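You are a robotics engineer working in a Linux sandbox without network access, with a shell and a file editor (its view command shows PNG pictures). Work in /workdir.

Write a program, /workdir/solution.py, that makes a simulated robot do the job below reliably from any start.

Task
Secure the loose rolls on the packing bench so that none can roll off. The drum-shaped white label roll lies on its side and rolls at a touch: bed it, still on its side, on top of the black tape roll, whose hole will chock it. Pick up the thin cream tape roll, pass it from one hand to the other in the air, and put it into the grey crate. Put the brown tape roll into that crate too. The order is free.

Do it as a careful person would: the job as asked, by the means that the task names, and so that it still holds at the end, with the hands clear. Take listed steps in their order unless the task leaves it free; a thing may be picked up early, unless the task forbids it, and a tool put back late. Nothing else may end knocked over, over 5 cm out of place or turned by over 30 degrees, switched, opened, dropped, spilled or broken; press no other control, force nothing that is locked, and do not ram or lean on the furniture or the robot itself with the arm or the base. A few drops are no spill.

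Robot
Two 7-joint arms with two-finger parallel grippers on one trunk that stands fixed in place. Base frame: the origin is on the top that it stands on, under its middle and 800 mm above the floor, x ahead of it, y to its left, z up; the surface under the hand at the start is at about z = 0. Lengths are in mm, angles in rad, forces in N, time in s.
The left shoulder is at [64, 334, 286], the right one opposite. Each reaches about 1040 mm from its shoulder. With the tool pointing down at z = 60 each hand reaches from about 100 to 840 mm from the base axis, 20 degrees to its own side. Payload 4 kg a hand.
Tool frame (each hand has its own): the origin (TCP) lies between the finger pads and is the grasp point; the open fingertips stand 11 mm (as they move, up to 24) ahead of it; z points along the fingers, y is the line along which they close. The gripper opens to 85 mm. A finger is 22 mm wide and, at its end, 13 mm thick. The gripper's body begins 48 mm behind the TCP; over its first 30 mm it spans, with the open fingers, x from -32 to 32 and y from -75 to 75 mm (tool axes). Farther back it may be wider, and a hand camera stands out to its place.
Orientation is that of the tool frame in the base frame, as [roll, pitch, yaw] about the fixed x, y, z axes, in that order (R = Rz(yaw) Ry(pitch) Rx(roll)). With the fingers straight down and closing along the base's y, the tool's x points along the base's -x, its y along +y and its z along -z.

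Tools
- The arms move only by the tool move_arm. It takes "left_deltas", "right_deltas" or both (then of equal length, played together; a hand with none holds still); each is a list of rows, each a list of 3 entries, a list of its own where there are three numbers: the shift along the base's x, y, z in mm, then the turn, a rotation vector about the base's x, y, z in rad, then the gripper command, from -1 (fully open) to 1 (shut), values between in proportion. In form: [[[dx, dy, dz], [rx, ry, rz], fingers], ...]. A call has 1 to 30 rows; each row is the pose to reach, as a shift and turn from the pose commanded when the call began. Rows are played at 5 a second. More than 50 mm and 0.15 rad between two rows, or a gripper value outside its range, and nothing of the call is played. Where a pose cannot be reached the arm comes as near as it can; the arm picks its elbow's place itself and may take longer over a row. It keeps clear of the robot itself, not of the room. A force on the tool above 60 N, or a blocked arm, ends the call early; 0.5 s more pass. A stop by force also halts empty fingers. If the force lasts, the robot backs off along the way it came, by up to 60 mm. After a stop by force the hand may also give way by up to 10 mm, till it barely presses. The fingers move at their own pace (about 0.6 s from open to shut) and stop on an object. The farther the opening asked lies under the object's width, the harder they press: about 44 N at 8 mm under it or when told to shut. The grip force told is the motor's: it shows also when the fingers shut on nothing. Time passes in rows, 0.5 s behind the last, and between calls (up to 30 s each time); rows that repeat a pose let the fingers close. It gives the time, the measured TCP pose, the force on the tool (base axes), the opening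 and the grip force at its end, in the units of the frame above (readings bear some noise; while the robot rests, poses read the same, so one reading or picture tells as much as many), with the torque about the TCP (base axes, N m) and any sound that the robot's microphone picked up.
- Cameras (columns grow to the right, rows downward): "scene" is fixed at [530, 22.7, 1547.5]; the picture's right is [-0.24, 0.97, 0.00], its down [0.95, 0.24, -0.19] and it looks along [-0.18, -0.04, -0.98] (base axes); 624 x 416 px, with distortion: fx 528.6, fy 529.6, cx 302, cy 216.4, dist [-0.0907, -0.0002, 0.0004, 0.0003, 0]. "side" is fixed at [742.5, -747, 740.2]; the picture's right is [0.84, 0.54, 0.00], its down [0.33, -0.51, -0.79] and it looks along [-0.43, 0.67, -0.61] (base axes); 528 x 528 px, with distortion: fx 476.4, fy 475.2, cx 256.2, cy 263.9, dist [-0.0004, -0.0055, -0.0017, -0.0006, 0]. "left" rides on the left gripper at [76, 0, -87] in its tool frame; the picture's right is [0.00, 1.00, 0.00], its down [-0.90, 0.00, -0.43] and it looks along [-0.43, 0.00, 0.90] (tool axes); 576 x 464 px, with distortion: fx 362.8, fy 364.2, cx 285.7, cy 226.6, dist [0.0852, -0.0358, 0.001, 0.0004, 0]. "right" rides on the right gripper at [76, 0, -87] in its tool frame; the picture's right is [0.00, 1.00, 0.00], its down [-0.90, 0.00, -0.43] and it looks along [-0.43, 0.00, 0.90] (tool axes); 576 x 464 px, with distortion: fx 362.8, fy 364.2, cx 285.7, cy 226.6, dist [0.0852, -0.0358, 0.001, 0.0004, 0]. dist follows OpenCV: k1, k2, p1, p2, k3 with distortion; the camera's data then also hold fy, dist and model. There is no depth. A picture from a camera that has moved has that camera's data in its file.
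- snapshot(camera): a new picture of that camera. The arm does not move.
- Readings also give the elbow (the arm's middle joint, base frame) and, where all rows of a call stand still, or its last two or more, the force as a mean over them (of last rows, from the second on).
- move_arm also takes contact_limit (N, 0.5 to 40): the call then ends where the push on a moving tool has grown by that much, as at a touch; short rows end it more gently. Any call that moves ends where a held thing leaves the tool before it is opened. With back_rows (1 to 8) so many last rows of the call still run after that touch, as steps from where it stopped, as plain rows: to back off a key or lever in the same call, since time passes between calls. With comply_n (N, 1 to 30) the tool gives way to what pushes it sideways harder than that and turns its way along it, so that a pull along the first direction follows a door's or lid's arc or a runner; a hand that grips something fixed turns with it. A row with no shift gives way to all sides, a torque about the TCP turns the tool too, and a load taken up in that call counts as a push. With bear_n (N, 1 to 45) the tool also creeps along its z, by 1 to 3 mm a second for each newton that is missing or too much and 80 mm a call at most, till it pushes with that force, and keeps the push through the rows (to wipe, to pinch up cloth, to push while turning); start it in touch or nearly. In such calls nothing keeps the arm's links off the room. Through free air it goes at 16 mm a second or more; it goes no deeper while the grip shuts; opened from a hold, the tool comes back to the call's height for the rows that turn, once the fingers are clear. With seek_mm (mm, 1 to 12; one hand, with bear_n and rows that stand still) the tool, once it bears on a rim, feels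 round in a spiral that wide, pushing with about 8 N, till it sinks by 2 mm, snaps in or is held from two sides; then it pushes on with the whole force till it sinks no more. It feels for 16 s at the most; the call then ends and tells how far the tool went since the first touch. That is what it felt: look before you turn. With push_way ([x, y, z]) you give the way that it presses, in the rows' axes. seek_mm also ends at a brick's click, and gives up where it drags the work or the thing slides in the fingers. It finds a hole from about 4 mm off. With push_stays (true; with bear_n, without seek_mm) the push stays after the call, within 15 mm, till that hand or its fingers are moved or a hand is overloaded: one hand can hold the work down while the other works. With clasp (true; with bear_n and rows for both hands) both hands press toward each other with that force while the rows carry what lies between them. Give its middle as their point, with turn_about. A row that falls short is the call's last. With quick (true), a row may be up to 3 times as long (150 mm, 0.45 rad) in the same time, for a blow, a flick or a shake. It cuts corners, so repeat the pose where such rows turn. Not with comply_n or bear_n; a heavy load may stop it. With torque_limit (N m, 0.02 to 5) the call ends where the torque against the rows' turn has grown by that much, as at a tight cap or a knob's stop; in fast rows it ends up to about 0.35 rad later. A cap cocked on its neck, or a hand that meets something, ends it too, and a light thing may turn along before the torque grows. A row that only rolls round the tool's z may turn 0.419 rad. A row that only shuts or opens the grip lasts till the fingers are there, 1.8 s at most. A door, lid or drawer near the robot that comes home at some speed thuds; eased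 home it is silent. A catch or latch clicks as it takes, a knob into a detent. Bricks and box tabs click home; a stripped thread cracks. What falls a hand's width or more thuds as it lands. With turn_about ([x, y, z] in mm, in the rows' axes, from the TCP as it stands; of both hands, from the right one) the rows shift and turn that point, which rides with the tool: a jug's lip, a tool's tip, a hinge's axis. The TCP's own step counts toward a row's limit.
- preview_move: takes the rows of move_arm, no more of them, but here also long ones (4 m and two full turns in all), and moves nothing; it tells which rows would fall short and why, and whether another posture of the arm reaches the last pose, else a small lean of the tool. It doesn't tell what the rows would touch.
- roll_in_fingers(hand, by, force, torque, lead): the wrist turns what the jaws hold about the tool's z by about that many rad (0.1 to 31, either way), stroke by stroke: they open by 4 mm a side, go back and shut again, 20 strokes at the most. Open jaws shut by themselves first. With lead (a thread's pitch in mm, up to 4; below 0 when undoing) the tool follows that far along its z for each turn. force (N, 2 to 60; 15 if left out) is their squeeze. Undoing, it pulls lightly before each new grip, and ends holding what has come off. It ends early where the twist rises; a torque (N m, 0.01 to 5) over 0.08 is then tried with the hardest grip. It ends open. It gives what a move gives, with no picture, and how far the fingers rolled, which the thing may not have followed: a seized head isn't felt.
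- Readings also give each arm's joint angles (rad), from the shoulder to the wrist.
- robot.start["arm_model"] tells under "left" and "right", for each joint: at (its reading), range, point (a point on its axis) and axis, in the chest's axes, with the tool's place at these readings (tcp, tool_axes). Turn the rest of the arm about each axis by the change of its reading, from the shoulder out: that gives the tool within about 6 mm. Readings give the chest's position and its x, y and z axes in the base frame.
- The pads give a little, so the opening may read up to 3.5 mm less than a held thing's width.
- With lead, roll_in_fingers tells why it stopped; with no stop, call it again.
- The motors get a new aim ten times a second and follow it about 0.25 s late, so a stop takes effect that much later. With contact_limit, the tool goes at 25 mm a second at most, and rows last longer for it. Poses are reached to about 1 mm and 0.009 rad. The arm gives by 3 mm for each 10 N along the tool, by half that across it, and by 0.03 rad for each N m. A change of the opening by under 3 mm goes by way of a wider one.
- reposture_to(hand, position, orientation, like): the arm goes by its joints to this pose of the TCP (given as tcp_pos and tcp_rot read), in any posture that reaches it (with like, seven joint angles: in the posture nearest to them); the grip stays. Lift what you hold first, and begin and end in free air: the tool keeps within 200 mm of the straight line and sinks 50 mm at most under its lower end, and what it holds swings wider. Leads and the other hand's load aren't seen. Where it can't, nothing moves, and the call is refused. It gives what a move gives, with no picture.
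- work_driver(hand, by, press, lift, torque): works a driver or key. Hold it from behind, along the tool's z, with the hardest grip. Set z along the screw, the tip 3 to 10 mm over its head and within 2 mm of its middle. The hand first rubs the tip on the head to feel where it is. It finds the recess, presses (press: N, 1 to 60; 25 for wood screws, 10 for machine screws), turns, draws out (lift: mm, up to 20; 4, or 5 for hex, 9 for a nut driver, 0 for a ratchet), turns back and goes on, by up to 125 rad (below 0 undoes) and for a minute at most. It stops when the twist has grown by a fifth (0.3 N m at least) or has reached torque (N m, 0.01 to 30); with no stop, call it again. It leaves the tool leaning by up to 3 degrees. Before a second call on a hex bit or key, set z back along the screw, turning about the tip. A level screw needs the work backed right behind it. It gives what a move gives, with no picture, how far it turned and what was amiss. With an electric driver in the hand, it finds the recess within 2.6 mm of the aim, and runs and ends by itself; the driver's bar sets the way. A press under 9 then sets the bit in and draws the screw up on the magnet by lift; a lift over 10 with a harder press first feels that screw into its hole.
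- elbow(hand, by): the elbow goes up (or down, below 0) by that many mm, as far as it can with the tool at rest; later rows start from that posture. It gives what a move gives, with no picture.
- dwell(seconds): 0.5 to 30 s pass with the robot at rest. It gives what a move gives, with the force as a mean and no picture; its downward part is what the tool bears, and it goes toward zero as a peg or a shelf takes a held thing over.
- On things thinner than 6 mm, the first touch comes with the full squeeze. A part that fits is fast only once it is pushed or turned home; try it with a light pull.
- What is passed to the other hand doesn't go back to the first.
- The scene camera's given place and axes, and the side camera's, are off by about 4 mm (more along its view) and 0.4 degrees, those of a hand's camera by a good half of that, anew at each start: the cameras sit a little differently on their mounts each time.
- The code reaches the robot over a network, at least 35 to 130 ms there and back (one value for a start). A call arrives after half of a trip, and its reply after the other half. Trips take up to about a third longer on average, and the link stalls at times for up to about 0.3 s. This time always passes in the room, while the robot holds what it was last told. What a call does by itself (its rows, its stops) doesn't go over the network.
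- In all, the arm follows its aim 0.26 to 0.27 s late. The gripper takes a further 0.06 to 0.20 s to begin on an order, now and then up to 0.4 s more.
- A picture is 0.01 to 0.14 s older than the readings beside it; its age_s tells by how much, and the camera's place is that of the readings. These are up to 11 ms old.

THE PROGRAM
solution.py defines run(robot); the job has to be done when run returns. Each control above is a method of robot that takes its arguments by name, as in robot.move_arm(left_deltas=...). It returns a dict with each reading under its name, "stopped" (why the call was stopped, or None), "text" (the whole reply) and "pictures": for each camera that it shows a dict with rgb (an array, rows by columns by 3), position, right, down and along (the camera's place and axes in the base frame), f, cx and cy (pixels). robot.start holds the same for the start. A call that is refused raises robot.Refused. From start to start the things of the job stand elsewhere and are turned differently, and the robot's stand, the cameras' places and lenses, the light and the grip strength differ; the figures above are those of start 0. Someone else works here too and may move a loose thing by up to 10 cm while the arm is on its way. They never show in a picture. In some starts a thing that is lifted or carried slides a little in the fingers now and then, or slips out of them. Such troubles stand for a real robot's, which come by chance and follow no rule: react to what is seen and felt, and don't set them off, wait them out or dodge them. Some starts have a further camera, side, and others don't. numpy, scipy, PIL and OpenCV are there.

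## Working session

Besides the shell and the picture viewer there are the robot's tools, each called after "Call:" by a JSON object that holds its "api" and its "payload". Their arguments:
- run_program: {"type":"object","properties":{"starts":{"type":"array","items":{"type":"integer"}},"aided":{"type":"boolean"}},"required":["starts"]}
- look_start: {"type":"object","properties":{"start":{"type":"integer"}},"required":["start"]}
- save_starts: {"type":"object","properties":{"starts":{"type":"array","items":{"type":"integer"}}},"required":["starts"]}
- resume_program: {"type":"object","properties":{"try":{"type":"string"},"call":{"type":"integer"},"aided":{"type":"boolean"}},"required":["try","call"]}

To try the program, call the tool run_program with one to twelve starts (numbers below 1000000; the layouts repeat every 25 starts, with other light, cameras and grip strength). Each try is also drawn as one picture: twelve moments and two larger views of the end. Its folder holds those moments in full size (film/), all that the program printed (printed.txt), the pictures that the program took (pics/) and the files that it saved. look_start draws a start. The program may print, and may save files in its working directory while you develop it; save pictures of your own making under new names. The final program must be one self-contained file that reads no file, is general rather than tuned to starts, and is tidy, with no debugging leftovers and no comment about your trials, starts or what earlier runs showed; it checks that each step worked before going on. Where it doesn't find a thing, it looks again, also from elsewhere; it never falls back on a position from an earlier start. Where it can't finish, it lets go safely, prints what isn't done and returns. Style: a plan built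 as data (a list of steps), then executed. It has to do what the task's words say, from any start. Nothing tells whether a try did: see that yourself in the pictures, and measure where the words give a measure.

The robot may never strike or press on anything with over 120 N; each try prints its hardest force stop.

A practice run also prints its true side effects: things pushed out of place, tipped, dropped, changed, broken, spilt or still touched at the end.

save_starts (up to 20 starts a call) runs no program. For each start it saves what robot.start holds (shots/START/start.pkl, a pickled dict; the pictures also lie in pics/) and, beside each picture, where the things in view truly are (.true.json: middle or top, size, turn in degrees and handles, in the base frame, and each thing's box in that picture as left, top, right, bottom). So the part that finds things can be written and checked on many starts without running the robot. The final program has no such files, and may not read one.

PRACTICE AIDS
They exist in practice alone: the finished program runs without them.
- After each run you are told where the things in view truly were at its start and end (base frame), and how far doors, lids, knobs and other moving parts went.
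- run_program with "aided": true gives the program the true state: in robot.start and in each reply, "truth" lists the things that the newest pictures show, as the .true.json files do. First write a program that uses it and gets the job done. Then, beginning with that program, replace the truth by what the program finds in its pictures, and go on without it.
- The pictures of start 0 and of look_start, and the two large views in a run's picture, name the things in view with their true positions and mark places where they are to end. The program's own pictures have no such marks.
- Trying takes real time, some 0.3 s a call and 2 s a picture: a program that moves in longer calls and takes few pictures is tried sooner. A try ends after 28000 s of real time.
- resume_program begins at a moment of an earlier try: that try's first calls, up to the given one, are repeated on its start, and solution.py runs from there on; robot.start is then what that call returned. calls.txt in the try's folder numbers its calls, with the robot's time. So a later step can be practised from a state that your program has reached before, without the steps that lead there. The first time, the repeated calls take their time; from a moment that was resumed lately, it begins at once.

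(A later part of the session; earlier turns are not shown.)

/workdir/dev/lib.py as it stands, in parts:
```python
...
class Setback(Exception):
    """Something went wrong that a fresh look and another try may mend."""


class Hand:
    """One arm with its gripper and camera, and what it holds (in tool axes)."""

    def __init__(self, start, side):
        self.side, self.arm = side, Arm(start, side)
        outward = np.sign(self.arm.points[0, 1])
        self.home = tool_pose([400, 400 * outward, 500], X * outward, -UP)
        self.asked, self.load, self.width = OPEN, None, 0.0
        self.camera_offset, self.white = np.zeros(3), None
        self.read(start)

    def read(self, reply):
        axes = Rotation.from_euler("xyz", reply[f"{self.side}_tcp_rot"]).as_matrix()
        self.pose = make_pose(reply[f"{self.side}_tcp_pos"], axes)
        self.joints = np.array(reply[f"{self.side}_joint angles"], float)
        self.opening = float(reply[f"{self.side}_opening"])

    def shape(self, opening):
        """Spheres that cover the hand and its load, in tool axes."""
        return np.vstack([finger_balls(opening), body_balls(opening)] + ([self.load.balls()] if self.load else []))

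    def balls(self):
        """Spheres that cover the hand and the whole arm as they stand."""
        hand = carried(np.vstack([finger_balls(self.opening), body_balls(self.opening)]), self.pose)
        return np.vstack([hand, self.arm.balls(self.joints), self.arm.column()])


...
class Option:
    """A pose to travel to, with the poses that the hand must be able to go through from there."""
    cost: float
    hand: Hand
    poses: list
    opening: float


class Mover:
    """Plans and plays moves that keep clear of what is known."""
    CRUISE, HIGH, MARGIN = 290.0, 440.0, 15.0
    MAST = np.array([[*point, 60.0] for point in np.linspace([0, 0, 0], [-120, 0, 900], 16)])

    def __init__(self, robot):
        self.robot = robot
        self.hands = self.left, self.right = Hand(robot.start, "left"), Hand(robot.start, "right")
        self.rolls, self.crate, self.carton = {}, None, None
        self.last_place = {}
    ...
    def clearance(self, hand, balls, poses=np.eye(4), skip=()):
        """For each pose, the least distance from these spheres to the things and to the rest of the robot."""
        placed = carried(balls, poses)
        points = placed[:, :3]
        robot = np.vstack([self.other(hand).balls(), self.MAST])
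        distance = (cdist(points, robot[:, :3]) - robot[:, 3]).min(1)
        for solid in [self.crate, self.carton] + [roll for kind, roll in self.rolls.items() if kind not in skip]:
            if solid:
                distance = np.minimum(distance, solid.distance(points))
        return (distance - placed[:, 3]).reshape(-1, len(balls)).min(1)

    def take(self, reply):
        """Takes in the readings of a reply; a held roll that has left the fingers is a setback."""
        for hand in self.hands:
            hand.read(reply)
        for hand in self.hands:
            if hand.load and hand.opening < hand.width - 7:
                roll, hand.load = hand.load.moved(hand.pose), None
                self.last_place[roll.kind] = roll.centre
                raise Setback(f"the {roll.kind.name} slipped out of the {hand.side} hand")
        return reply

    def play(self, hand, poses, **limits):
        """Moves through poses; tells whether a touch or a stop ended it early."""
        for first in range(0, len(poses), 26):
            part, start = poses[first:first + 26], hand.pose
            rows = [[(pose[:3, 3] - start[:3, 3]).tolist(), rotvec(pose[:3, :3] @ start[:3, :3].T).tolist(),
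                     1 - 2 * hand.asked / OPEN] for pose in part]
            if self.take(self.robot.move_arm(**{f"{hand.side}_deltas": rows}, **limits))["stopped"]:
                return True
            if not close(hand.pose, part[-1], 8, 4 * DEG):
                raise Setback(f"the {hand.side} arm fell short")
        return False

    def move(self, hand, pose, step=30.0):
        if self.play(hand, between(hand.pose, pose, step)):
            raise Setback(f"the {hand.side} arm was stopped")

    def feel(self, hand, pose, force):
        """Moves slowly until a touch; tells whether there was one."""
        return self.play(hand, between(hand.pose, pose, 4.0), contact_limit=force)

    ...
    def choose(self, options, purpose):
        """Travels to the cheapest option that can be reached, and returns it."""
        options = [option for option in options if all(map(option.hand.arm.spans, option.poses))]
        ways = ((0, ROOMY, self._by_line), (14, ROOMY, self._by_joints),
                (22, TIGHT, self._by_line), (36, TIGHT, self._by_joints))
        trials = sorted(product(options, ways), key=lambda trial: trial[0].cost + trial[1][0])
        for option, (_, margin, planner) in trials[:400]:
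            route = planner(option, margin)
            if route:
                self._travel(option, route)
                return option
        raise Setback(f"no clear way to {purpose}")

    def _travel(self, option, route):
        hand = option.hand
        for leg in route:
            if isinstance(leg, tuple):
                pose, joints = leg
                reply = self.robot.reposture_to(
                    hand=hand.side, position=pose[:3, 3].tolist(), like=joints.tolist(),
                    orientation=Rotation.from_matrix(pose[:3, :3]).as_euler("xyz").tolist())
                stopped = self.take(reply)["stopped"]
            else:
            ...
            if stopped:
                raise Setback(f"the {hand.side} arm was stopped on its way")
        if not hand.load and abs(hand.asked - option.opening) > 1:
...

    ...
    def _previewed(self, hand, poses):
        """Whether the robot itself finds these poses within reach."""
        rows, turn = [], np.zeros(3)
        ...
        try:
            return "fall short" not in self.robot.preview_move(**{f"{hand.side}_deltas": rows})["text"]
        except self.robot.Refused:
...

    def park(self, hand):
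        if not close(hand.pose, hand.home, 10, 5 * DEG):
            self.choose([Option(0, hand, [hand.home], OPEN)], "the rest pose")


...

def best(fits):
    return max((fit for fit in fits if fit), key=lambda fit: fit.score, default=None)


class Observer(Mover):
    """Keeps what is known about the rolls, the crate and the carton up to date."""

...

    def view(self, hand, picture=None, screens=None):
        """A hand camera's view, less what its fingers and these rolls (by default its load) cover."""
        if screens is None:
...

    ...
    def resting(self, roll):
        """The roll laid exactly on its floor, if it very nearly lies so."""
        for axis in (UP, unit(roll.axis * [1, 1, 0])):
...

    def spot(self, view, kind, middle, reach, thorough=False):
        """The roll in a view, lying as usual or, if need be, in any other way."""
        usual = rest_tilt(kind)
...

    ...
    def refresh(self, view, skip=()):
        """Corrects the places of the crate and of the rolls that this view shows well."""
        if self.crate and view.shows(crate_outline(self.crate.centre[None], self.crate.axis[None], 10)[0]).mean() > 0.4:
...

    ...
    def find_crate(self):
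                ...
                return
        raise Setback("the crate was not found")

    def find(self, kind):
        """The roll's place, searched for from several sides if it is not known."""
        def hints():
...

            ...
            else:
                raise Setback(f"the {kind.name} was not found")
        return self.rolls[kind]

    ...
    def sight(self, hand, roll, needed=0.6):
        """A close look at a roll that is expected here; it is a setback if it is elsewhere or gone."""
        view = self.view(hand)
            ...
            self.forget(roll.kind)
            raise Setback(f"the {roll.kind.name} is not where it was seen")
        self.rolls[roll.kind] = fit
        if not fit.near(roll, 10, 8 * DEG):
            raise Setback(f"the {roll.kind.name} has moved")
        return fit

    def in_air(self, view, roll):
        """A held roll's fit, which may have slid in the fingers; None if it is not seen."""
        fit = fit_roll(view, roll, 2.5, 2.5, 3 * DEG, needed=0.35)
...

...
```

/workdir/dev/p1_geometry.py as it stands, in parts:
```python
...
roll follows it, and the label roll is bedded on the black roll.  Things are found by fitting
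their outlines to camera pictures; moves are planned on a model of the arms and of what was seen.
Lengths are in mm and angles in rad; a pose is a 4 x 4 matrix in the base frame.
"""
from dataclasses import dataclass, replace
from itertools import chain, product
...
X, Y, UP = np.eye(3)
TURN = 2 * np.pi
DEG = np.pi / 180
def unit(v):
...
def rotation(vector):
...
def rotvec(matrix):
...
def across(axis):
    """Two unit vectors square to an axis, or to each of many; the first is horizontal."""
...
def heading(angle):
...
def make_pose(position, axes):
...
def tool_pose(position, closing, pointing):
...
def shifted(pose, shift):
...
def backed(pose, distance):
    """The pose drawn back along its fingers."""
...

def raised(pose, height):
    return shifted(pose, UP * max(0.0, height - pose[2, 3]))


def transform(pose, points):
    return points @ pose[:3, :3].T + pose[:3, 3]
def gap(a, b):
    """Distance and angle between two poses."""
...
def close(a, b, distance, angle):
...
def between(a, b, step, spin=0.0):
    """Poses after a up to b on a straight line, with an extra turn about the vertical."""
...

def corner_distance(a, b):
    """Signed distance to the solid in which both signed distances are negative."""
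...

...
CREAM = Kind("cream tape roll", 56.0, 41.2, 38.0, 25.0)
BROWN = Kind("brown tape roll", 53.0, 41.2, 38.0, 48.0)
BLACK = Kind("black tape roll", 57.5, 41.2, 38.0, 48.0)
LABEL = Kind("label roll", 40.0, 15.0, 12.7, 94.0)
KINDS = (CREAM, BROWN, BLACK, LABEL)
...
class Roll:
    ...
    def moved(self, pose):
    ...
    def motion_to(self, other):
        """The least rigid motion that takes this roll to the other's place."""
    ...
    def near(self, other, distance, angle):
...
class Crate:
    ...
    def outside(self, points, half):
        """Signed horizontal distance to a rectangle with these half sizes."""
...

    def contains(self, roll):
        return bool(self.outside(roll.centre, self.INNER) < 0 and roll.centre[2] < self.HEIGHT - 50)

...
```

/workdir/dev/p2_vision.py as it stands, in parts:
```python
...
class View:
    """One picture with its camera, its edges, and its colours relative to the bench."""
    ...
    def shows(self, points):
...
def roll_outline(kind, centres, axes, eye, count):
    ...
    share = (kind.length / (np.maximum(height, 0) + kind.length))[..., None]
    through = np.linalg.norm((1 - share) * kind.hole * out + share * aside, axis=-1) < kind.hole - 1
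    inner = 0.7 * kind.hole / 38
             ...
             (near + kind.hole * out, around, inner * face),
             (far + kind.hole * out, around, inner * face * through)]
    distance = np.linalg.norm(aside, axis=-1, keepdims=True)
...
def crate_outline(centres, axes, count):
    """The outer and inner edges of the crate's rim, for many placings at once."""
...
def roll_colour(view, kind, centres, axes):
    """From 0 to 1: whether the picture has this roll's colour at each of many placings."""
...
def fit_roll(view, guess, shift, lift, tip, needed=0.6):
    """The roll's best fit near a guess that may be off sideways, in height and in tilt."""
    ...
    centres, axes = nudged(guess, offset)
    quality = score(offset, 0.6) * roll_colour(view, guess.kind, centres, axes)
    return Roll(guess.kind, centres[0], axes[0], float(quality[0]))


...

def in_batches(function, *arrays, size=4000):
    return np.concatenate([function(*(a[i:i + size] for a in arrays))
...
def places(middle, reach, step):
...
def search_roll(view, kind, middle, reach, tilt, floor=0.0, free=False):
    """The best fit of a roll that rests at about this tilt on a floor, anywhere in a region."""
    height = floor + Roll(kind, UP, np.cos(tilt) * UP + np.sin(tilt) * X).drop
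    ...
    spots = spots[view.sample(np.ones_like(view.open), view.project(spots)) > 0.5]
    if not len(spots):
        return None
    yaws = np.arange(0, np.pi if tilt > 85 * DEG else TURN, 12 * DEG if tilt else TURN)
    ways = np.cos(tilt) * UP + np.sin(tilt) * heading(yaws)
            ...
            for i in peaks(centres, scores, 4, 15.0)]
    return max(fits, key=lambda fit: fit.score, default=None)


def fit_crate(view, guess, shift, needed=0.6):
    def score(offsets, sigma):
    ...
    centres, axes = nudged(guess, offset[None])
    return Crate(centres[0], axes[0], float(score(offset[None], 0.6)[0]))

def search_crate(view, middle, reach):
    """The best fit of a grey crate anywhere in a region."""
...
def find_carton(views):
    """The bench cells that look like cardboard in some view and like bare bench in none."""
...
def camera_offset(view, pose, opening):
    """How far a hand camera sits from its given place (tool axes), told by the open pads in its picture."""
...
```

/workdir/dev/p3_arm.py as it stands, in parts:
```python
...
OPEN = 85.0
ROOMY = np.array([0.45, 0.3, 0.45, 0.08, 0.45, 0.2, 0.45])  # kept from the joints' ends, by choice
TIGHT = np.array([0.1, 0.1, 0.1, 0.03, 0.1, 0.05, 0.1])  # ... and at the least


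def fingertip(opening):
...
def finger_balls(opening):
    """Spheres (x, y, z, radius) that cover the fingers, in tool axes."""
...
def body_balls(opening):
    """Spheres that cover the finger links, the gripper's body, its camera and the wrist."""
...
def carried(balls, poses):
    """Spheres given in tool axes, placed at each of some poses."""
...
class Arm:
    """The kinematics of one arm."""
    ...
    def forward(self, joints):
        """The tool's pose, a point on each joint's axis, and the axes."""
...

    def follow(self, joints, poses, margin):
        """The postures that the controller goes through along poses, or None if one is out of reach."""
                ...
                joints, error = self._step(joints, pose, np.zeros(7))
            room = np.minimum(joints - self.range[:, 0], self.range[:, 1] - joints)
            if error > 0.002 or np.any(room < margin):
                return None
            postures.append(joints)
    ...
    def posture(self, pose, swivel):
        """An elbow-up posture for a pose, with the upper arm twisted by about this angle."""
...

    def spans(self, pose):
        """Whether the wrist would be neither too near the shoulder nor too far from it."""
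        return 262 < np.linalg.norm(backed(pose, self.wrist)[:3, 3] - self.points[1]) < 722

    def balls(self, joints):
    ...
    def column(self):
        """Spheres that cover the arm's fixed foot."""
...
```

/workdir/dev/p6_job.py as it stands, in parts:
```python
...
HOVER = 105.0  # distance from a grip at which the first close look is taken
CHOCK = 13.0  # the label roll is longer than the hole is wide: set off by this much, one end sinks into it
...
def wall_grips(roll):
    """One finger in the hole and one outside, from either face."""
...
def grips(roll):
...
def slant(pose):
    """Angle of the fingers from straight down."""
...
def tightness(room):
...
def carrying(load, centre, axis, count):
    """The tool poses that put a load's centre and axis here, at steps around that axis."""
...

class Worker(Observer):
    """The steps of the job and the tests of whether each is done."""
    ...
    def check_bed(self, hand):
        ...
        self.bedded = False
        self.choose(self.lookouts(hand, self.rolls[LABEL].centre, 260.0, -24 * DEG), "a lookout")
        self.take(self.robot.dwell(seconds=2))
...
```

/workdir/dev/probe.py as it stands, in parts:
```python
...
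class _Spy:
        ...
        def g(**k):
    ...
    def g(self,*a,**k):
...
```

View /workdir/pics/m0.png

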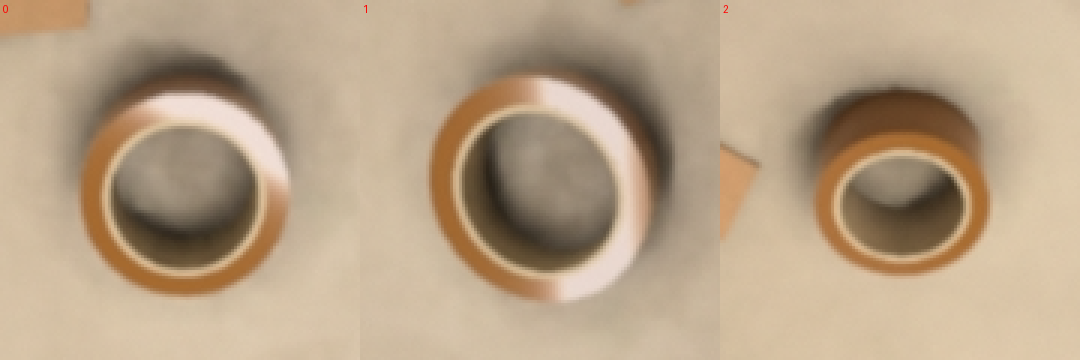

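```bash
cd /workdir/dev; mkdir -p old; cp p[1-6]_*.py probe.py old/; python3 - <<'E'
import re
def sub(f,a,b,n=1):
    s=open(f).read(); assert s.count(a)>=1,(f,a); open(f,'w').write(s.replace(a,b) if n==0 else s.replace(a,b,n))
# geometry
sub('p1_geometry.py','''    def contains(self, roll):
''','''    def hides(self, eye, points):
        """Which points lie behind the crate's walls, seen from an eye above its rim."""
        parts = np.linspace(0, 1, 12)[:, None] * (self.HEIGHT - points[:, 2]) / (eye[2] - points[:, 2])
        sides = self.outside(points + parts[..., None] * (eye - points), self.INNER) < 0
        return sides.any(0) & ~sides.all(0)

    def contains(self, roll):
''')
# vision
sub('p2_vision.py','''    quality = score(offset, 0.6) * roll_colour(view, guess.kind, centres, axes)
    return Roll(guess.kind, centres[0], axes[0], float(quality[0]))
''','''    return Roll(guess.kind, centres[0], axes[0], float(score(offset, 0.6)[0]))
''')
sub('p2_vision.py','''    """The best fit of a roll that rests at about this tilt on a floor, anywhere in a region."""''',
'''    """Fits, by outline and colour, of a roll that rests at about this tilt on a floor, anywhere in a region."""''')
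sub('p2_vision.py','''    if not len(spots):
        return None
    yaws''','''    if not len(spots):
        return []
    yaws''')
sub('p2_vision.py','''    return max(fits, key=lambda fit: fit.score, default=None)


def fit_crate''','''    return [replace(fit, score=fit.score * float(roll_colour(view, kind, fit.centre[None], fit.axis[None])[0]))
            for fit in fits]


def fit_crate''')
sub('p2_vision.py','''    return max(fits, key=lambda fit: fit.score, default=None)
''','''    return best(fits)
''')
sub('p2_vision.py','''def in_batches(''','''def best(fits):
    return max((fit for fit in fits if fit), key=lambda fit: fit.score, default=None)


def in_batches(''')
# arm
sub('p3_arm.py','''ROOMY = np.array([0.45, 0.3, 0.45, 0.08, 0.45, 0.2, 0.45])  # kept from the joints' ends, by choice
TIGHT = np.array([0.1, 0.1, 0.1, 0.03, 0.1, 0.05, 0.1])  # ... and at the least
''','''# Angles kept from the joints' ends, by choice and at the least; the third keeps the elbow up.
ROOMY = np.array([0.45, 0.3, 2.35, 0.08, 0.45, 0.12, 0.45])
TIGHT = np.array([0.1, 0.1, 1.85, 0.03, 0.1, 0.05, 0.1])
''')
sub('p3_arm.py','''            room = np.minimum(joints - self.range[:, 0], self.range[:, 1] - joints)
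            if error > 0.002 or np.any(room < margin):
''','''            if error > 0.002 or np.any(self.room(joints) < margin):
''')
sub('p3_arm.py','''    def follow(self''','''    def room(self, joints):
        return np.minimum(joints - self.range[:, 0], self.range[:, 1] - joints)

    def follow(self''')
sub('p3_arm.py','''    def spans(self, pose):
        """Whether the wrist would be neither too near the shoulder nor too far from it."""
        return 262 < np.linalg.norm(backed(pose, self.wrist)[:3, 3] - self.points[1]) < 722
''','''    def stretch(self, pose):
        """Distance from the shoulder to the wrist."""
        return np.linalg.norm(backed(pose, self.wrist)[:3, 3] - self.points[1])

    def spans(self, pose):
        return 262 < self.stretch(pose) < 722

    def leaned(self, pose, angle):
        """The pose with its fingers tipped away from the shoulder."""
        hinge = unit(np.cross(pose[:3, 3] - self.points[1], UP))
        return make_pose(pose[:3, 3], rotation(angle * hinge) @ pose[:3, :3])

    def lifted(self, pose, height):
        """The pose raised to at least this height, leaned if the arm would have to stretch out."""
        if height <= pose[2, 3]:
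            return pose
        poses = [self.leaned(shifted(pose, (height - pose[2, 3]) * UP), lean * DEG) for lean in (0, 10, 20, 30)]
        return next((pose for pose in poses if self.stretch(pose) < 695), poses[-1])
''')
sub('p1_geometry.py','''def raised(pose, height):
    return shifted(pose, UP * max(0.0, height - pose[2, 3]))


''','')
sub('p1_geometry.py','''def corner_distance(''','''def through(corners, step=30.0):
    """Poses after the first corner on straight lines through the others."""
    return [pose for a, b in zip(corners, corners[1:]) for pose in between(a, b, step)]


def corner_distance(''')
sub('p2_vision.py','through = np.linalg.norm','visible = np.linalg.norm')
sub('p2_vision.py','inner * face * through','inner * face * visible')
E
cat > p4_cell.py <<'E'
# ---------------------------------------------------------------------------- moving


class Setback(Exception):
    """Something went wrong that a fresh look and another try may mend."""


class Hand:
    """One arm with its gripper and camera, and what it holds (in tool axes)."""

    def __init__(self, start, side):
        self.side, self.arm = side, Arm(start, side)
        outward = np.sign(self.arm.points[0, 1])
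        self.home = tool_pose([410, 400 * outward, 485], X * outward, -UP)
        self.asked, self.load, self.width = OPEN, None, 0.0
        self.camera_offset, self.white = np.zeros(3), None
        self.read(start)

    def read(self, reply):
        axes = Rotation.from_euler("xyz", reply[f"{self.side}_tcp_rot"]).as_matrix()
        self.pose = make_pose(reply[f"{self.side}_tcp_pos"], axes)
        self.joints = np.array(reply[f"{self.side}_joint angles"], float)
        self.opening = float(reply[f"{self.side}_opening"])

    def row(self, pose):
        """The row of move_arm that leads to a pose."""
        return [(pose[:3, 3] - self.pose[:3, 3]).tolist(), rotvec(pose[:3, :3] @ self.pose[:3, :3].T).tolist(),
                1 - 2 * self.asked / OPEN]

    def shape(self, opening):
        """Spheres that cover the hand and its load, in tool axes."""
        return np.vstack([finger_balls(opening), body_balls(opening)] + ([self.load.balls()] if self.load else []))

    def balls(self):
        """Spheres that cover the hand and the whole arm as they stand."""
        return np.vstack([carried(self.shape(self.opening), self.pose), self.arm.balls(self.joints), self.arm.column()])


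@dataclass(eq=False)
class Option:
    """A pose to travel to, with the poses that the hand must be able to go through from there."""
    cost: float
    hand: Hand
    poses: list
    opening: float


class Mover:
    """Plans and plays moves that keep clear of what is known."""
    CRUISE, HIGH, MARGIN = 290.0, 440.0, 15.0
    MAST = np.array([[*point, 60.0] for point in np.linspace([0, 0, 0], [-120, 0, 900], 16)])

    def __init__(self, robot):
        self.robot = robot
        self.hands = self.left, self.right = Hand(robot.start, "left"), Hand(robot.start, "right")
        self.rolls, self.crate, self.carton = {}, None, None
        self.last_place = {}
        self.doubt = 0  # grows with setbacks in a row, so that other options get their turn
        self.random = np.random.default_rng(0)

    def other(self, hand):
        return self.left if hand is self.right else self.right

    def nearest(self, point):
        return sorted(self.hands, key=lambda hand: np.linalg.norm(hand.arm.points[0] - point))

    def holder(self, kind):
        return next((hand for hand in self.hands if hand.load and hand.load.kind is kind), None)

    def floor(self, point):
        return Crate.FLOOR if self.crate and self.crate.outside(point, Crate.INNER) < 0 else 0.0

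    def clearance(self, hand, balls, poses=np.eye(4), skip=()):
        """For each pose, the least distance from these spheres to the things and to the rest of the robot."""
        placed = carried(balls, poses)
        points = placed[:, :3]
        robot = np.vstack([self.other(hand).balls(), self.MAST])
        distance = (cdist(points, robot[:, :3]) - robot[:, 3]).min(1)
        for solid in [self.crate, self.carton] + [roll for kind, roll in self.rolls.items() if kind not in skip]:
            if solid:
                distance = np.minimum(distance, solid.distance(points))
        return (distance - placed[:, 3]).reshape(-1, len(balls)).min(1)

    # ---- playing

    def take(self, reply):
        """Takes in the readings of a reply; a held roll that has left the fingers is a setback."""
        for hand in self.hands:
            hand.read(reply)
        for hand in self.hands:
            if hand.load and hand.opening < hand.width - 5:
                hand.read(self.robot.dwell(seconds=1))
                if hand.opening < 8:
                    roll, hand.load = hand.load.moved(hand.pose), None
                    self.last_place[roll.kind] = roll.centre
                    self.set_fingers(hand, hand.width + 10)
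                    raise Setback(f"the {roll.kind.name} slipped out of the {hand.side} hand")
                hand.width = hand.opening
        return reply

    def wait(self, seconds):
        self.take(self.robot.dwell(seconds=seconds))

    def play(self, hand, poses, **limits):
        """Moves through poses; tells whether a touch or a stop ended it early."""
        for first in range(0, len(poses), 30):
            part = poses[first:first + 30]
            rows = {f"{hand.side}_deltas": [hand.row(pose) for pose in part]}
            if self.take(self.robot.move_arm(**rows, **limits))["stopped"]:
                return True
            if not close(hand.pose, part[-1], 8, 4 * DEG):
                raise Setback(f"the {hand.side} arm fell short")
        return False

    def move(self, hand, *corners, step=30.0):
        if self.play(hand, through([hand.pose, *corners], step)):
            raise Setback(f"the {hand.side} arm was stopped")

    def feel(self, hand, *corners, force=4.0, step=4.0):
        """Moves slowly until a touch; tells whether there was one."""
        return self.play(hand, through([hand.pose, *corners], step), contact_limit=force)

    def set_fingers(self, hand, opening):
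        hand.asked = float(np.clip(opening, 0, OPEN))
        self.play(hand, [hand.pose])

    def _travel(self, hand, route):
        """Plays a route: lists of poses, and (pose, posture) pairs that are reached by the joints."""
        for leg in route:
            if isinstance(leg, tuple):
                pose, joints = leg
                reply = self.robot.reposture_to(
                    hand=hand.side, position=pose[:3, 3].tolist(), like=joints.tolist(),
                    orientation=Rotation.from_matrix(pose[:3, :3]).as_euler("xyz").tolist())
                stopped = self.take(reply)["stopped"]
            else:
                stopped = self.play(hand, leg)
            if stopped:
                raise Setback(f"the {hand.side} arm was stopped on its way")

    # ---- planning

    def choose(self, options, purpose):
        """Travels to the cheapest option that can be reached, and returns it."""
        trials = [(option.cost + extra + 8 * self.doubt * self.random.random(), option, margin, planners)
                  for option in options if all(map(option.hand.arm.spans, option.poses))
                  for extra, margin, planners in ((0, ROOMY, [self._by_line]), (3, ROOMY, [self._by_joints]),
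                                                  (22, TIGHT, [self._by_line, self._by_joints]))]
        for _, option, margin, planners in sorted(trials, key=lambda trial: trial[0])[:1200]:
            hand, goal = option.hand, option.poses[0]
            if not any(self._onward(option, hand.arm.posture(goal, swivel), margin) for swivel in SWIVELS):
                continue
            for route in chain.from_iterable(planner(option, margin) for planner in planners):
                with suppress(self.robot.Refused):
                    self._travel(hand, route)
                    if not hand.load and abs(hand.asked - option.opening) > 1:
                        self.set_fingers(hand, option.opening)
                    return option
                break
        raise Setback(f"no clear way to {purpose}")

    def park(self, hand):
        if not close(hand.pose, hand.home, 10, 5 * DEG):
            self.choose([Option(0, hand, [hand.home], OPEN)], "the rest pose")

    def _legs(self, hand, corners, spin=0.0):
        """Straight legs through corners; the extra turn is made on the one that turns most."""
        pairs = [(a, b) for a, b in zip(corners, corners[1:]) if not close(a, b, 0.5, 0.005)]
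        turning = max(pairs, key=lambda pair: gap(*pair)[::-1], default=None)
        return [between(*pair, 30.0 if hand.load else 42.0, spin * (pair is turning)) for pair in pairs]

    def _hand_free(self, hand, poses):
        """Whether hand and load keep their distance on the way, as far as its ends allow."""
        room = self.clearance(hand, hand.shape(hand.opening), np.array(poses))
        return room.min() >= min(self.MARGIN, room[0] - 1, max(room[-1] - 1, 2))

    def _arm_free(self, hand, postures):
        links = np.vstack([hand.arm.balls(joints) for joints in postures[::-2]])
        return self.clearance(hand, links)[0] > 10 and links[:, 2].min() > 170

    def _onward(self, option, joints, margin):
        """Whether the arm can go through the option's poses from this posture."""
        postures = option.hand.arm.follow(joints, option.poses[:1] + through(option.poses, 50.0), margin)
        return bool(postures) and self._arm_free(option.hand, postures)

    def _by_line(self, option, margin):
        """Routes of straight lines, directly or over the things."""
        hand, arm, start, goal = option.hand, option.hand.arm, option.hand.pose, option.poses[0]
        yaw = rotvec(goal[:3, :3] @ start[:3, :3].T)[2]
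        spins = [0.0] + [-TURN * np.sign(yaw)] * bool(abs(yaw) > 2.0)
        for spin, height in product(spins, (0, self.CRUISE, self.HIGH)):
            legs = self._legs(hand, [start, arm.lifted(start, height), arm.lifted(goal, height), goal], spin)
            poses = [start] + sum(legs, [])
            if self._hand_free(hand, poses):
                postures = arm.follow(hand.joints, poses, np.minimum(margin, arm.room(hand.joints) - 0.05))
                if (postures and self._arm_free(hand, postures) and self._onward(option, postures[-1], margin)
                        and self._previewed(hand, poses + through(option.poses))):
                    yield legs

    def _by_joints(self, option, margin):
        """Routes that rise, swing the joints to an elbow-up posture, and sink."""
        hand, arm, goal = option.hand, option.hand.arm, option.poses[0]
        for height, swivel in product((self.CRUISE + 40, self.HIGH), SWIVELS):
            before, after = arm.lifted(hand.pose, height), arm.lifted(goal, height)
            up, down = self._legs(hand, [hand.pose, before]), self._legs(hand, [after, goal])
            arrival = arm.posture(after, swivel)
            rising = arm.follow(hand.joints, [hand.pose] + sum(up, []), 0.0)
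            sinking = arm.follow(arrival, [after] + sum(down, []), margin)
            if rising and sinking and self._onward(option, sinking[-1], margin):
                postures = rising + list(np.linspace(rising[-1], arrival, 30)) + sinking
                poses = [arm.forward(joints)[0] for joints in postures]
                if self._hand_free(hand, poses) and self._arm_free(hand, postures):
                    yield up + [(after, arrival)] + down

    def _previewed(self, hand, poses):
        """Whether the robot itself finds these poses within reach."""
        rows, turn = [], np.zeros(3)
        for index in np.unique(np.linspace(0, len(poses) - 1, 30).astype(int)):
            shift, plain, fingers = hand.row(poses[index])
            turns = [plain + k * TURN * unit(np.array(plain)) for k in (0, -1, 1)]
            turn = turns[np.linalg.norm(turns - turn, axis=1).argmin()]
            rows.append([shift, turn.tolist(), fingers])
        with suppress(self.robot.Refused):
            return "fall short" not in self.robot.preview_move(**{f"{hand.side}_deltas": rows})["text"]
        return False


E
python3 - <<'E'
def sub(f,a,b,n=1):
    s=open(f).read(); assert s.count(a)>=1,(f,a); open(f,'w').write(s.replace(a,b,n))
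sub('/workdir/dev/p1_geometry.py','from dataclasses','from contextlib import suppress\nfrom dataclasses')
sub('/workdir/dev/p3_arm.py','''0.05, 0.1])
''','''0.05, 0.1])
SWIVELS = (0.0, 0.5, -0.5)  # twists of the upper arm that are tried
''')
E
cat > p5_look.py <<'E'
# ---------------------------------------------------------------------------- looking

FOUND = 0.3  # least score of a fit that is believed
BENCH = np.array([450.0, 0.0]), np.array([450.0, 700.0])  # middle and half sizes of the region searched
NEARBY = 130.0  # a roll that has been moved is first searched for within this distance


def rest_tilt(kind):
    return np.pi / 2 if kind is LABEL else 0.0


def believed(fit):
    return fit if fit and fit.score > FOUND else None


class Observer(Mover):
    """Keeps what is known about the rolls, the crate and the carton up to date."""

    def picture(self, camera):
        return self.robot.snapshot(camera=camera)["pictures"][camera]

    def view(self, hand, picture=None, screens=None):
        """A hand camera's view, less what its fingers and these rolls (by default its load) cover."""
        if screens is None:
            screens = [hand.load.moved(hand.pose)] if hand.load else []
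        fingers = np.vstack([finger_balls(hand.opening), body_balls(hand.opening)[:20]]) + [0, 0, 0, 3]
        return View(picture or self.picture(hand.side), carried(fingers, hand.pose), screens, hand.white,
                    hand.pose[:3, :3] @ hand.camera_offset)

    def scene(self):
        return View(self.picture("scene"), np.vstack([hand.balls() for hand in self.hands] + [self.MAST]))

    def calibrate(self, hand):
        """Measures where the camera sits and how the bench looks in it; returns its view."""
        for shift in (0, 60, -60):
            if shift:
                self.move(hand, shifted(hand.home, shift * X))
            picture = self.picture(hand.side)
            offset, score = camera_offset(View(picture, []), hand.pose, OPEN)
            if score > FOUND:
                hand.camera_offset = offset
                break
        view = self.view(hand, picture)
        hand.white = view.white
        return view

    # ---- reading a view

    def resting(self, roll):
        """The roll laid exactly on its floor, if it very nearly lies so."""
        for axis in (UP, unit(roll.axis * [1, 1, 0])):
            level = replace(roll, axis=axis)
            height = self.floor(roll.centre) + level.drop
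            if abs(axis @ roll.axis) > np.cos(4 * DEG) and -12 < roll.centre[2] - height < 8:
                return replace(level, centre=np.append(roll.centre[:2], height))
        return roll

    def possible(self, roll):
        """Whether a fit lies neither in the bench, nor in the crate's wall, nor in another roll."""
        balls = roll.balls()
        solids = [other for kind, other in self.rolls.items() if kind is not roll.kind] + [self.crate]
        depths = [np.mean(np.sort(solid.distance(balls[:, :3]))[:6]) for solid in solids if solid]
        return roll.centre[2] - roll.drop > -12 and min(depths, default=0) > -3

    def spot(self, view, kind, middle, reach, thorough=False):
        """The roll in a view, lying as usual or, if need be, in any other way."""
        def likeliest(fits):
            return believed(best(filter(self.possible, fits)))

        usual = rest_tilt(kind)
        fit = likeliest(search_roll(view, kind, middle, reach, usual))
        if thorough and not (fit and fit.score > FOUND + 0.1):
            others = [(np.pi / 2 - usual, 0.0), (usual, 0.0), (usual, 28.0), (usual, 48.0)]
            others += [(tilt * DEG, 0.0) for tilt in (20, 45, 70)]
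            odd = likeliest(chain.from_iterable(search_roll(view, kind, middle, reach, tilt, floor, free=True)
                                                for tilt, floor in others))
            fit = odd if odd and (not fit or odd.score > fit.score + 0.04) else fit
        return fit and self.resting(fit)

    def in_sight(self, view, roll):
        points = roll.balls()[:, :3]
        return np.mean(view.shows(points) & ~self.crate.hides(view.position, points)) > 0.8

    def refresh(self, view, skip=None):
        """Corrects the places of the crate and of the rolls that this view shows well."""
        if view.shows(crate_outline(self.crate.centre[None], self.crate.axis[None], 10)[0]).mean() > 0.4:
            fit = believed(fit_crate(view, self.crate, 3.0, needed=0.4))
            self.crate = fit or believed(search_crate(view, self.crate.centre[:2], NEARBY)) or self.crate
        for kind, roll in list(self.rolls.items()):
            if kind is not skip and self.in_sight(view, roll):
                fit = believed(fit_roll(view, roll, 3.0, 2.0, 0.0)) or self.spot(view, kind, roll.centre[:2], NEARBY)
                self.rolls[kind] = self.resting(fit or roll)

    def sight(self, view, roll, needed=0.6):
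        """A close look at a roll that is expected here; it is a setback if it is elsewhere or gone."""
        self.refresh(view, skip=roll.kind)
        fit = fit_roll(view, roll, 3.0, 3.0, 3 * DEG, needed)
        if fit.score < FOUND + 0.1:
            fit = believed(best([fit, self.spot(view, roll.kind, roll.centre[:2], NEARBY, fit.score < FOUND)]))
        if not fit:
            self.forget(roll.kind)
            raise Setback(f"the {roll.kind.name} is not where it was seen")
        self.rolls[roll.kind] = fit = self.resting(fit)
        if not fit.near(roll, 10, 8 * DEG):
            raise Setback(f"the {roll.kind.name} has moved")
        return fit

    def in_air(self, view, roll):
        """A held roll's fit, which may have slid in the fingers; None if it is not seen."""
        fits = []
        for shift, tip in ((2.5, 3), (7.0, 9), (12.0, 18)):
            fits.append(fit_roll(view, roll, shift, shift, tip * DEG, needed=0.35))
            if fits[-1].score > FOUND + 0.1:
                break
        return believed(best(fits))

    def check_load(self, hand):
        """Measures how the load lies in the fingers; returns the view past it."""
        picture = self.picture(hand.side)
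        fit = self.in_air(self.view(hand, picture, screens=[]), hand.load.moved(hand.pose))
        if fit:
            hand.load = fit.moved(np.linalg.inv(hand.pose))
        return self.view(hand, picture)

    # ---- searching

    def look_with(self, hand, target, distance, ahead=-17 * DEG):
        """A view of a point from above, with the point at this angle from the tool's z."""
        seen = np.array([76 + distance * np.sin(ahead), 0, distance * np.cos(ahead) - 87])
        options = []
        for yaw, lean in product(np.arange(0, TURN, 30 * DEG), (0, 20, -20, 40)):
            centred = hand.arm.leaned(tool_pose(target, heading(yaw), -UP), lean * DEG)
            pose = shifted(centred, -centred[:3, :3] @ seen)
            options.append(Option(0.5 * abs(lean) + 4 * gap(pose, hand.pose)[1], hand, [pose], OPEN))
        self.choose(options, "a lookout")
        return self.view(hand)

    def sweep(self, hints):
        """Views from an empty hand of these places, then of the whole bench."""
        for place in chain(hints, product((300, 650), (-250, 150)), product((300, 650), (-600, 550))):
            target = np.array([place[0], place[1], 0.0])
            for hand in (hand for hand in self.nearest(target) if not hand.load):
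                with suppress(Setback):
                    self.park(self.other(hand))
                    yield self.look_with(hand, target, 600.0)
                    break

    def find_crate(self, scene):
        hint = search_crate(scene, *BENCH)
        for view in self.sweep([hint.centre] if hint else []):
            self.crate = believed(search_crate(view, *BENCH))
            if self.crate:
                return
        raise Setback("the crate was not found")

    def _hints(self, kind):
        """Where a roll was last, then where the scene camera takes it to be."""
        if kind in self.last_place:
            yield self.last_place[kind]
        for hand in self.hands:
            self.park(hand)
        fit = self.spot(self.scene(), kind, *BENCH, thorough=True)
        if fit:
            yield fit.centre

    def find(self, kind):
        """The roll's place, searched for from several sides if it is not known."""
        if kind not in self.rolls:
            self.wait(2)
            for view in self.sweep(self._hints(kind)):
                self.refresh(view)
                fit = self.spot(view, kind, *BENCH, thorough=True)
                if fit:
                    self.rolls[kind] = fit
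                    break
            else:
                raise Setback(f"the {kind.name} was not found")
        return self.rolls[kind]

    def forget(self, kind):
        if kind in self.rolls:
            self.last_place[kind] = self.rolls.pop(kind).centre


E
python3 - <<'E'
def sub(f,a,b,n=1):
    s=open(f).read(); assert s.count(a)>=1,(f,a); open(f,'w').write(s.replace(a,b,n))
sub('/workdir/dev/p2_vision.py','return Crate(centres[0], axes[0],','return Crate(centres[0] * [1, 1, 0], axes[0],')
s=open('/workdir/dev/p6_job.py').read()
head=s[:s.index('class Worker')]
open('/workdir/dev/p6_job.py','w').write(head+'''def chocked(label, black):
    """Whether the label roll lies on its side on the black roll, with one end over the hole."""
    offset = label.centre - black.centre
    along, aside = abs(offset @ unit(label.axis * [1, 1, 0])), abs(offset @ across(label.axis)[0])
    return bool(8.5 < along < 18 and aside < 7 and 52 < offset[2] < 72 and label.tilt > 75 * DEG)


class Worker(Observer):
    """The steps of the job, and what is known to be done."""

    def __init__(self, robot):
        super().__init__(robot)
        self.surveyed = self.inspected = False
        self.receiver = None  # the hand that the cream roll was passed to
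        self.placed = set()  # the kinds that were seen to rest at their goals
        self.origins = {}

    def survey(self):
        """Takes both arms to their rest poses, calibrates the cameras and looks the bench over."""
        self.carton = find_carton([self.scene()])
        views = []
        for hand in self.hands:
            self.set_fingers(hand, OPEN)
            self.park(hand)
            views.append(self.calibrate(hand))
        scene = self.scene()
        self.carton = find_carton(views + [scene])
        self.find_crate(scene)
        for kind in KINDS:
            fit = self.spot(views[1], kind, *BENCH) or self.spot(views[0], kind, *BENCH)
            if fit:
                self.rolls[kind] = fit
        for kind in KINDS:
            with suppress(Setback):
                self.find(kind)
        self.surveyed = True

    # ---- gripping

    def grip_options(self, hand, roll, candidates):
        """The grips that keep the hand clear, as options with the grip that each stands for."""
        options = {}
        for grip in candidates:
            poses = np.array([backed(grip.pose, distance) for distance in (0, 25, 50, 75, HOVER)])
            if not (hand.arm.spans(poses[0]) and hand.arm.spans(poses[-1])):
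                continue
            fingers, body = finger_balls(grip.opening), body_balls(grip.opening)
            low = carried(np.vstack([fingers, finger_balls(grip.width), body]), grip.pose)
            palm = carried(body, grip.pose)
            if ((low[:, 2] - low[:, 3]).min() < self.floor(roll.centre) + 1
                    or (roll.distance(palm[:, :3]) - palm[:, 3]).min() < 1):
                continue
            room = self.clearance(hand, np.vstack([fingers, body]), poses, skip=[roll.kind]).min()
            if room > 3:
                cost = grip.cost + tightness(room) + 4 * gap(hand.pose, grip.pose)[1]
                options[Option(cost, hand, [poses[-1], poses[0]], grip.opening)] = grip
        return options

    def close_on(self, hand, roll, grip, sight):
        """From the hover pose: looks, comes nearer, looks again, feels its way in and closes."""
        goal = grip.pose
        for _ in range(2):
            seen = sight(self.view(hand), roll)
            goal, roll = roll.motion_to(seen) @ goal, seen
            self.move(hand, backed(goal, grip.depth + 12), step=20.0)
        if not self.feel(hand, goal):
            self.set_fingers(hand, 0)
            if abs(hand.opening - grip.width) < 6:
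                held, miss = roll.moved(np.linalg.inv(hand.pose)), (np.linalg.inv(hand.pose) @ goal)[1, 3]
                hand.load, hand.width = replace(held, centre=held.centre - miss * Y), hand.opening
                return
            self.set_fingers(hand, grip.opening)
        self.move(hand, backed(hand.pose, 70), step=15.0)
        raise Setback(f"the fingers did not get round the {roll.kind.name}")

    def pick(self, kind):
        roll = self.find(kind)
        self.origins.setdefault(kind, roll.centre * [1, 1, 0])
        candidates = [replace(grip, cost=grip.cost + 0.5 * slant(grip.pose) / DEG)
                      for grip in grips(roll) if slant(grip.pose) < 52 * DEG]
        hands = self.nearest(roll.centre)
        if kind is CREAM and self.receiver:
            hands = [self.receiver, self.other(self.receiver)]
        for hand in hands:
            self.park(self.other(hand))
            options = self.grip_options(hand, roll, candidates)
            with suppress(Setback):
                grip = options[self.choose(options, f"the {kind.name}")]
                break
        else:
            raise Setback(f"no clear way to the {kind.name}")
        self.close_on(hand, roll, grip, self.sight)
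        self.forget(kind)
        self.inspected = False
        if kind is CREAM and hand is not self.receiver:
            self.receiver = None
        self.move(hand, backed(hand.pose, 20), step=8.0)
        self.move(hand, backed(hand.pose, 60), step=20.0)
        self.check_load(hand)

    def hand_over(self):
        """Holds the cream roll upright over the crate, where the other hand takes it by the far side of its wall."""
        giver = self.holder(CREAM)
        taker = self.other(giver)
        self.park(taker)
        towards = unit(taker.arm.points[0] - giver.arm.points[0])
        options = []
        for ahead, height, yaw in product((0, 70, -70), (330, 390), (0, 20, -20)):
            centre = self.crate.centre + ahead * X - 40 * towards + height * UP
            for pose in carrying(giver.load, centre, rotation(yaw * DEG * UP) @ towards, 12):
                room = self.clearance(giver, giver.shape(giver.opening), pose)[0]
                if pose[:3, 2] @ towards > -0.3 and room > 20:
                    hanging = (pose[2, 3] - height) / 47
                    cost = 0.1 * abs(ahead) + 0.15 * (height - 330) + 0.3 * abs(yaw) - 6 * hanging
                    options.append(Option(cost + 4 * gap(giver.pose, pose)[1], giver, [pose, backed(pose, 70)], 0))
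        self.choose(options, "the hand-over")
        self.check_load(giver)
        roll = giver.load.moved(giver.pose)

        def sight(view, expected):
            fit = self.in_air(view, expected)
            if not fit:
                raise Setback("the cream tape roll is not seen in the other hand")
            giver.load = fit.moved(np.linalg.inv(giver.pose))
            if not fit.near(expected, 15, 12 * DEG):
                raise Setback("the cream tape roll has slid in the fingers")
            return fit

        load, giver.load = giver.load, None
        options = self.grip_options(taker, roll, [g for g in wall_grips(roll) if g.pose[:3, 2] @ towards < -0.3])
        giver.load = load
        self.close_on(taker, roll, options[self.choose(options, "the held roll")], sight)
        giver.load, self.receiver = None, taker
        self.set_fingers(giver, giver.width + 24)
        self.move(giver, backed(giver.pose, 70), step=15.0)

    # ---- setting down

    def lower(self, hand, goal):
        """Feels the load down to its support; it is a setback if that is not at the expected height."""
        if not self.feel(hand, shifted(goal, -9 * UP), force=3.0) or hand.pose[2, 3] > goal[2, 3] + 12:
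            self.move(hand, shifted(hand.pose, 50 * UP), step=15.0)
            raise Setback(f"the {hand.load.kind.name} did not come to rest where expected")

    def release(self, hand):
        roll, hand.load = hand.load.moved(hand.pose), None
        self.rolls[roll.kind] = self.resting(roll)
        self.set_fingers(hand, hand.width + 22)
        self.move(hand, backed(hand.pose, 24), step=6.0)
        self.move(hand, backed(hand.pose, 36), step=18.0)

    def set_down(self, hand, spots, headroom, purpose):
        """Sets the load down at the cheapest of some (cost, place) spots, coming from this high above it."""
        def descent(goal):
            return [hand.arm.lifted(goal, goal[2, 3] + headroom), shifted(goal, 60 * UP), goal]

        load, options = hand.load, []
        shape = np.vstack([hand.shape(hand.opening), body_balls(min(hand.opening + 22, OPEN))])
        for (cost, place), attitude in product(spots, attitudes(load)):
            drop = load.moved(attitude).drop
            poses = descent(shifted(attitude, place + (self.floor(place) + drop) * UP))
            if all(map(hand.arm.spans, poses)):
                way = poses[:1] + through(poses, 60.0) + [backed(poses[-1], 60)]
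                room = self.clearance(hand, shape, np.array(way)).min()
                cost += 1.5 * max(0, 30 - room) + drop + 0.5 * slant(attitude) / DEG + 4 * gap(hand.pose, poses[0])[1]
                if room > 4:
                    options.append(Option(cost, hand, poses, 0))
        goal = self.choose(options, purpose).poses[-1]
        self.refresh(self.check_load(hand))
        goal = goal @ np.linalg.inv(load.motion_to(hand.load))
        top, *corners = hand.pose, descent(goal)[1], shifted(goal, 18 * UP)
        if self.clearance(hand, hand.shape(hand.opening), np.array(through([top, *corners, goal]))).min() < 2:
            raise Setback(f"the way down to {purpose} is no longer clear")
        if self.feel(hand, *corners, force=6.0, step=12.0):
            self.move(hand, top, step=15.0)
            raise Setback(f"something is in the way down to {purpose}")
        self.lower(hand, goal)
        self.release(hand)
        self.move(hand, shifted(hand.pose, 60 * UP))

    def stow(self, kind):
        """Sets a tape roll down in the crate; the first one leaves the other hand's side free."""
        hand, crate = self.holder(kind), self.crate
        self.park(self.other(hand))
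        spots = []
        for along, aside in product((-110, -80, -40, 0, 40, 80, 110), (-60, -30, 0, 30, 60)):
            place = crate.centre + along * crate.axis + aside * np.cross(UP, crate.axis)
            spots.append((0.05 * abs(abs(along) - 80) + 0.05 * abs(aside), place))
        self.set_down(hand, spots, Crate.HEIGHT + 45, "the crate's floor")
        with suppress(Setback):
            self.sight(self.view(hand), self.rolls[kind])
        if not self.crate.contains(self.find(kind)):
            raise Setback(f"the {kind.name} is not in the crate")
        self.placed.add(kind)

    def bed(self):
        """Lays the label roll on the black roll so that one end sinks into the hole."""
        black, hand = self.find(BLACK), self.holder(LABEL)
        if black.tilt > 10 * DEG:
            raise Setback("the black tape roll does not lie flat")
        self.park(self.other(hand))
        load, options = hand.load, []
        for axis in heading(np.arange(0, TURN, 15 * DEG)):
            centre = black.centre + (BLACK.length / 2 + LABEL.radius) * UP + CHOCK * axis
            for goal in (pose for pose in carrying(load, centre, axis, 36) if slant(pose) < 52 * DEG):
                poses = [shifted(goal, 40 * UP), goal, backed(goal, 60)]
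                room = self.clearance(hand, hand.shape(OPEN), np.array(poses), skip=[BLACK]).min()
                hides_black = goal[:3, 0] @ axis > 0
                cost = 0.6 * slant(goal) / DEG + 25 * hides_black + tightness(room) + 4 * gap(hand.pose, goal)[1]
                if room > 3:
                    options.append(Option(cost, hand, poses, 0))
        goal = self.choose(options, "the black tape roll").poses[1]
        for height in (18, 10):
            seen = self.sight(self.check_load(hand), black, needed=0.15)
            goal = black.motion_to(seen) @ goal @ np.linalg.inv(load.motion_to(hand.load))
            black, load = seen, hand.load
            self.move(hand, shifted(goal, height * UP), step=10.0)
        self.lower(hand, goal)
        try:
            black = self.sight(self.check_load(hand), black, needed=0.15)
            if not chocked(hand.load.moved(hand.pose), black):
                raise Setback("the label roll is not over the hole")
        except Setback:
            self.move(hand, shifted(hand.pose, 40 * UP), step=10.0)
            raise
        self.release(hand)
        self.check_bed(hand)

    def check_bed(self, hand):
        """Looks whether the label roll lies chocked on the black roll, and stays so."""
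        self.placed.discard(LABEL)
        picture = self.look_with(hand, self.rolls[LABEL].centre, 260.0, -24 * DEG)
        label = self.sight(picture, self.rolls[LABEL])
        self.wait(2)
        black = self.sight(self.view(hand, screens=[label]), self.rolls[BLACK], needed=0.25)
        if not chocked(label, black):
            raise Setback("the label roll lies askew on the black roll")
        self.placed.add(LABEL)

    # ---- ending

    def inspect(self):
        """Looks once more at all that was put away."""
        view = next(self.sweep([self.crate.centre]), None)
        if not view:
            raise Setback("no clear way to look into the crate")
        for kind in self.placed - {LABEL}:
            fit = believed(fit_roll(view, self.rolls[kind], 4.0, 3.0, 0.0))
            if not fit:
                self.forget(kind)
                self.placed.discard(kind)
                if self.crate.contains(self.find(kind)):
                    self.placed.add(kind)
        if LABEL in self.placed:
            hand = self.nearest(self.rolls[LABEL].centre)[0]
            self.park(self.other(hand))
            self.check_bed(hand)
        self.inspected = True

    def withdraw(self):
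        for hand in self.hands:
            self.park(hand)

    def withdrawn(self):
        return all(close(hand.pose, hand.home, 10, 5 * DEG) for hand in self.hands)

    def let_go(self):
        """Sets down whatever is held, at or near the place where it was first picked up."""
        for hand in self.hands:
            if hand.load:
                origin = self.origins[hand.load.kind]
                spots = [(0.2 * np.linalg.norm(place - origin), place) for place in places(origin[:2], 120, 60)]
                self.set_down(hand, spots, 90.0, "a free place")


# ---------------------------------------------------------------------------- the plan


@dataclass
class Step:
    """One step of the plan; it is taken when it is the first one whose result does not hold."""
    part: str
    name: str
    action: Callable
    holds: Callable
    tries: int = 9


def make_plan(work):
    def in_hand(kind):
        return lambda: work.holder(kind) or kind in work.placed

    def placed(kind):
        return lambda: kind in work.placed

    return [
        Step("all", "look the bench over", work.survey, lambda: work.surveyed, 3),
        Step("cream", "pick up the cream tape roll", lambda: work.pick(CREAM), in_hand(CREAM)),
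        Step("cream", "pass the cream tape roll to the other hand", work.hand_over, lambda: work.receiver),
        Step("cream", "put the cream tape roll into the crate", lambda: work.stow(CREAM), placed(CREAM)),
        Step("brown", "pick up the brown tape roll", lambda: work.pick(BROWN), in_hand(BROWN)),
        Step("brown", "put the brown tape roll into the crate", lambda: work.stow(BROWN), placed(BROWN)),
        Step("label", "pick up the label roll", lambda: work.pick(LABEL), in_hand(LABEL)),
        Step("label", "bed the label roll on the black tape roll", work.bed, placed(LABEL)),
        Step("check", "check the result", work.inspect, lambda: work.inspected, 5),
        Step("clear", "take the hands clear", work.withdraw, work.withdrawn, 5),
    ]


def attempt(work, action):
    """Runs an action and tells whether it went through."""
    try:
        action()
        work.doubt = 0
    except (Setback, work.robot.Refused) as trouble:
        print(f"  setback: {trouble}")
        work.doubt += 1
    return not work.doubt


def run(robot):
    work = Worker(robot)
    plan, given_up = make_plan(work), set()
    while "all" not in given_up:
        step = next((step for step in plan if step.part not in given_up and not step.holds()), None)
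        if step is None:
            break
        if step.tries:
            step.tries -= 1
            print(step.name)
            attempt(work, step.action)
        else:
            given_up.add(step.part)
        if step.part in given_up or work.doubt == 4:
            any(attempt(work, work.let_go) for _ in range(4))
    undone = [step.name for step in plan if not step.holds()]
    print("not done: " + "; ".join(undone) if undone else "all done")
''')
sub('/workdir/dev/p6_job.py','def chocked(','''def attitudes(load):
    """Tool poses, round a load at the origin, in which it may be let go.

    A tape roll that is held by its faces cannot be laid flat: it is let go aslant and tips over.
    """
    tilt = 55 * DEG if load.kind is not LABEL and abs(load.axis[1]) > 0.7 else rest_tilt(load.kind)
    axes = np.cos(tilt) * UP + np.sin(tilt) * heading(np.arange(0, TURN, 30 * DEG if tilt else TURN))
    return sorted((pose for axis in axes for pose in carrying(load, np.zeros(3), axis, 12)), key=slant)[:24 if tilt else 12]


def chocked(''')
E
```

```text
(no output)
```

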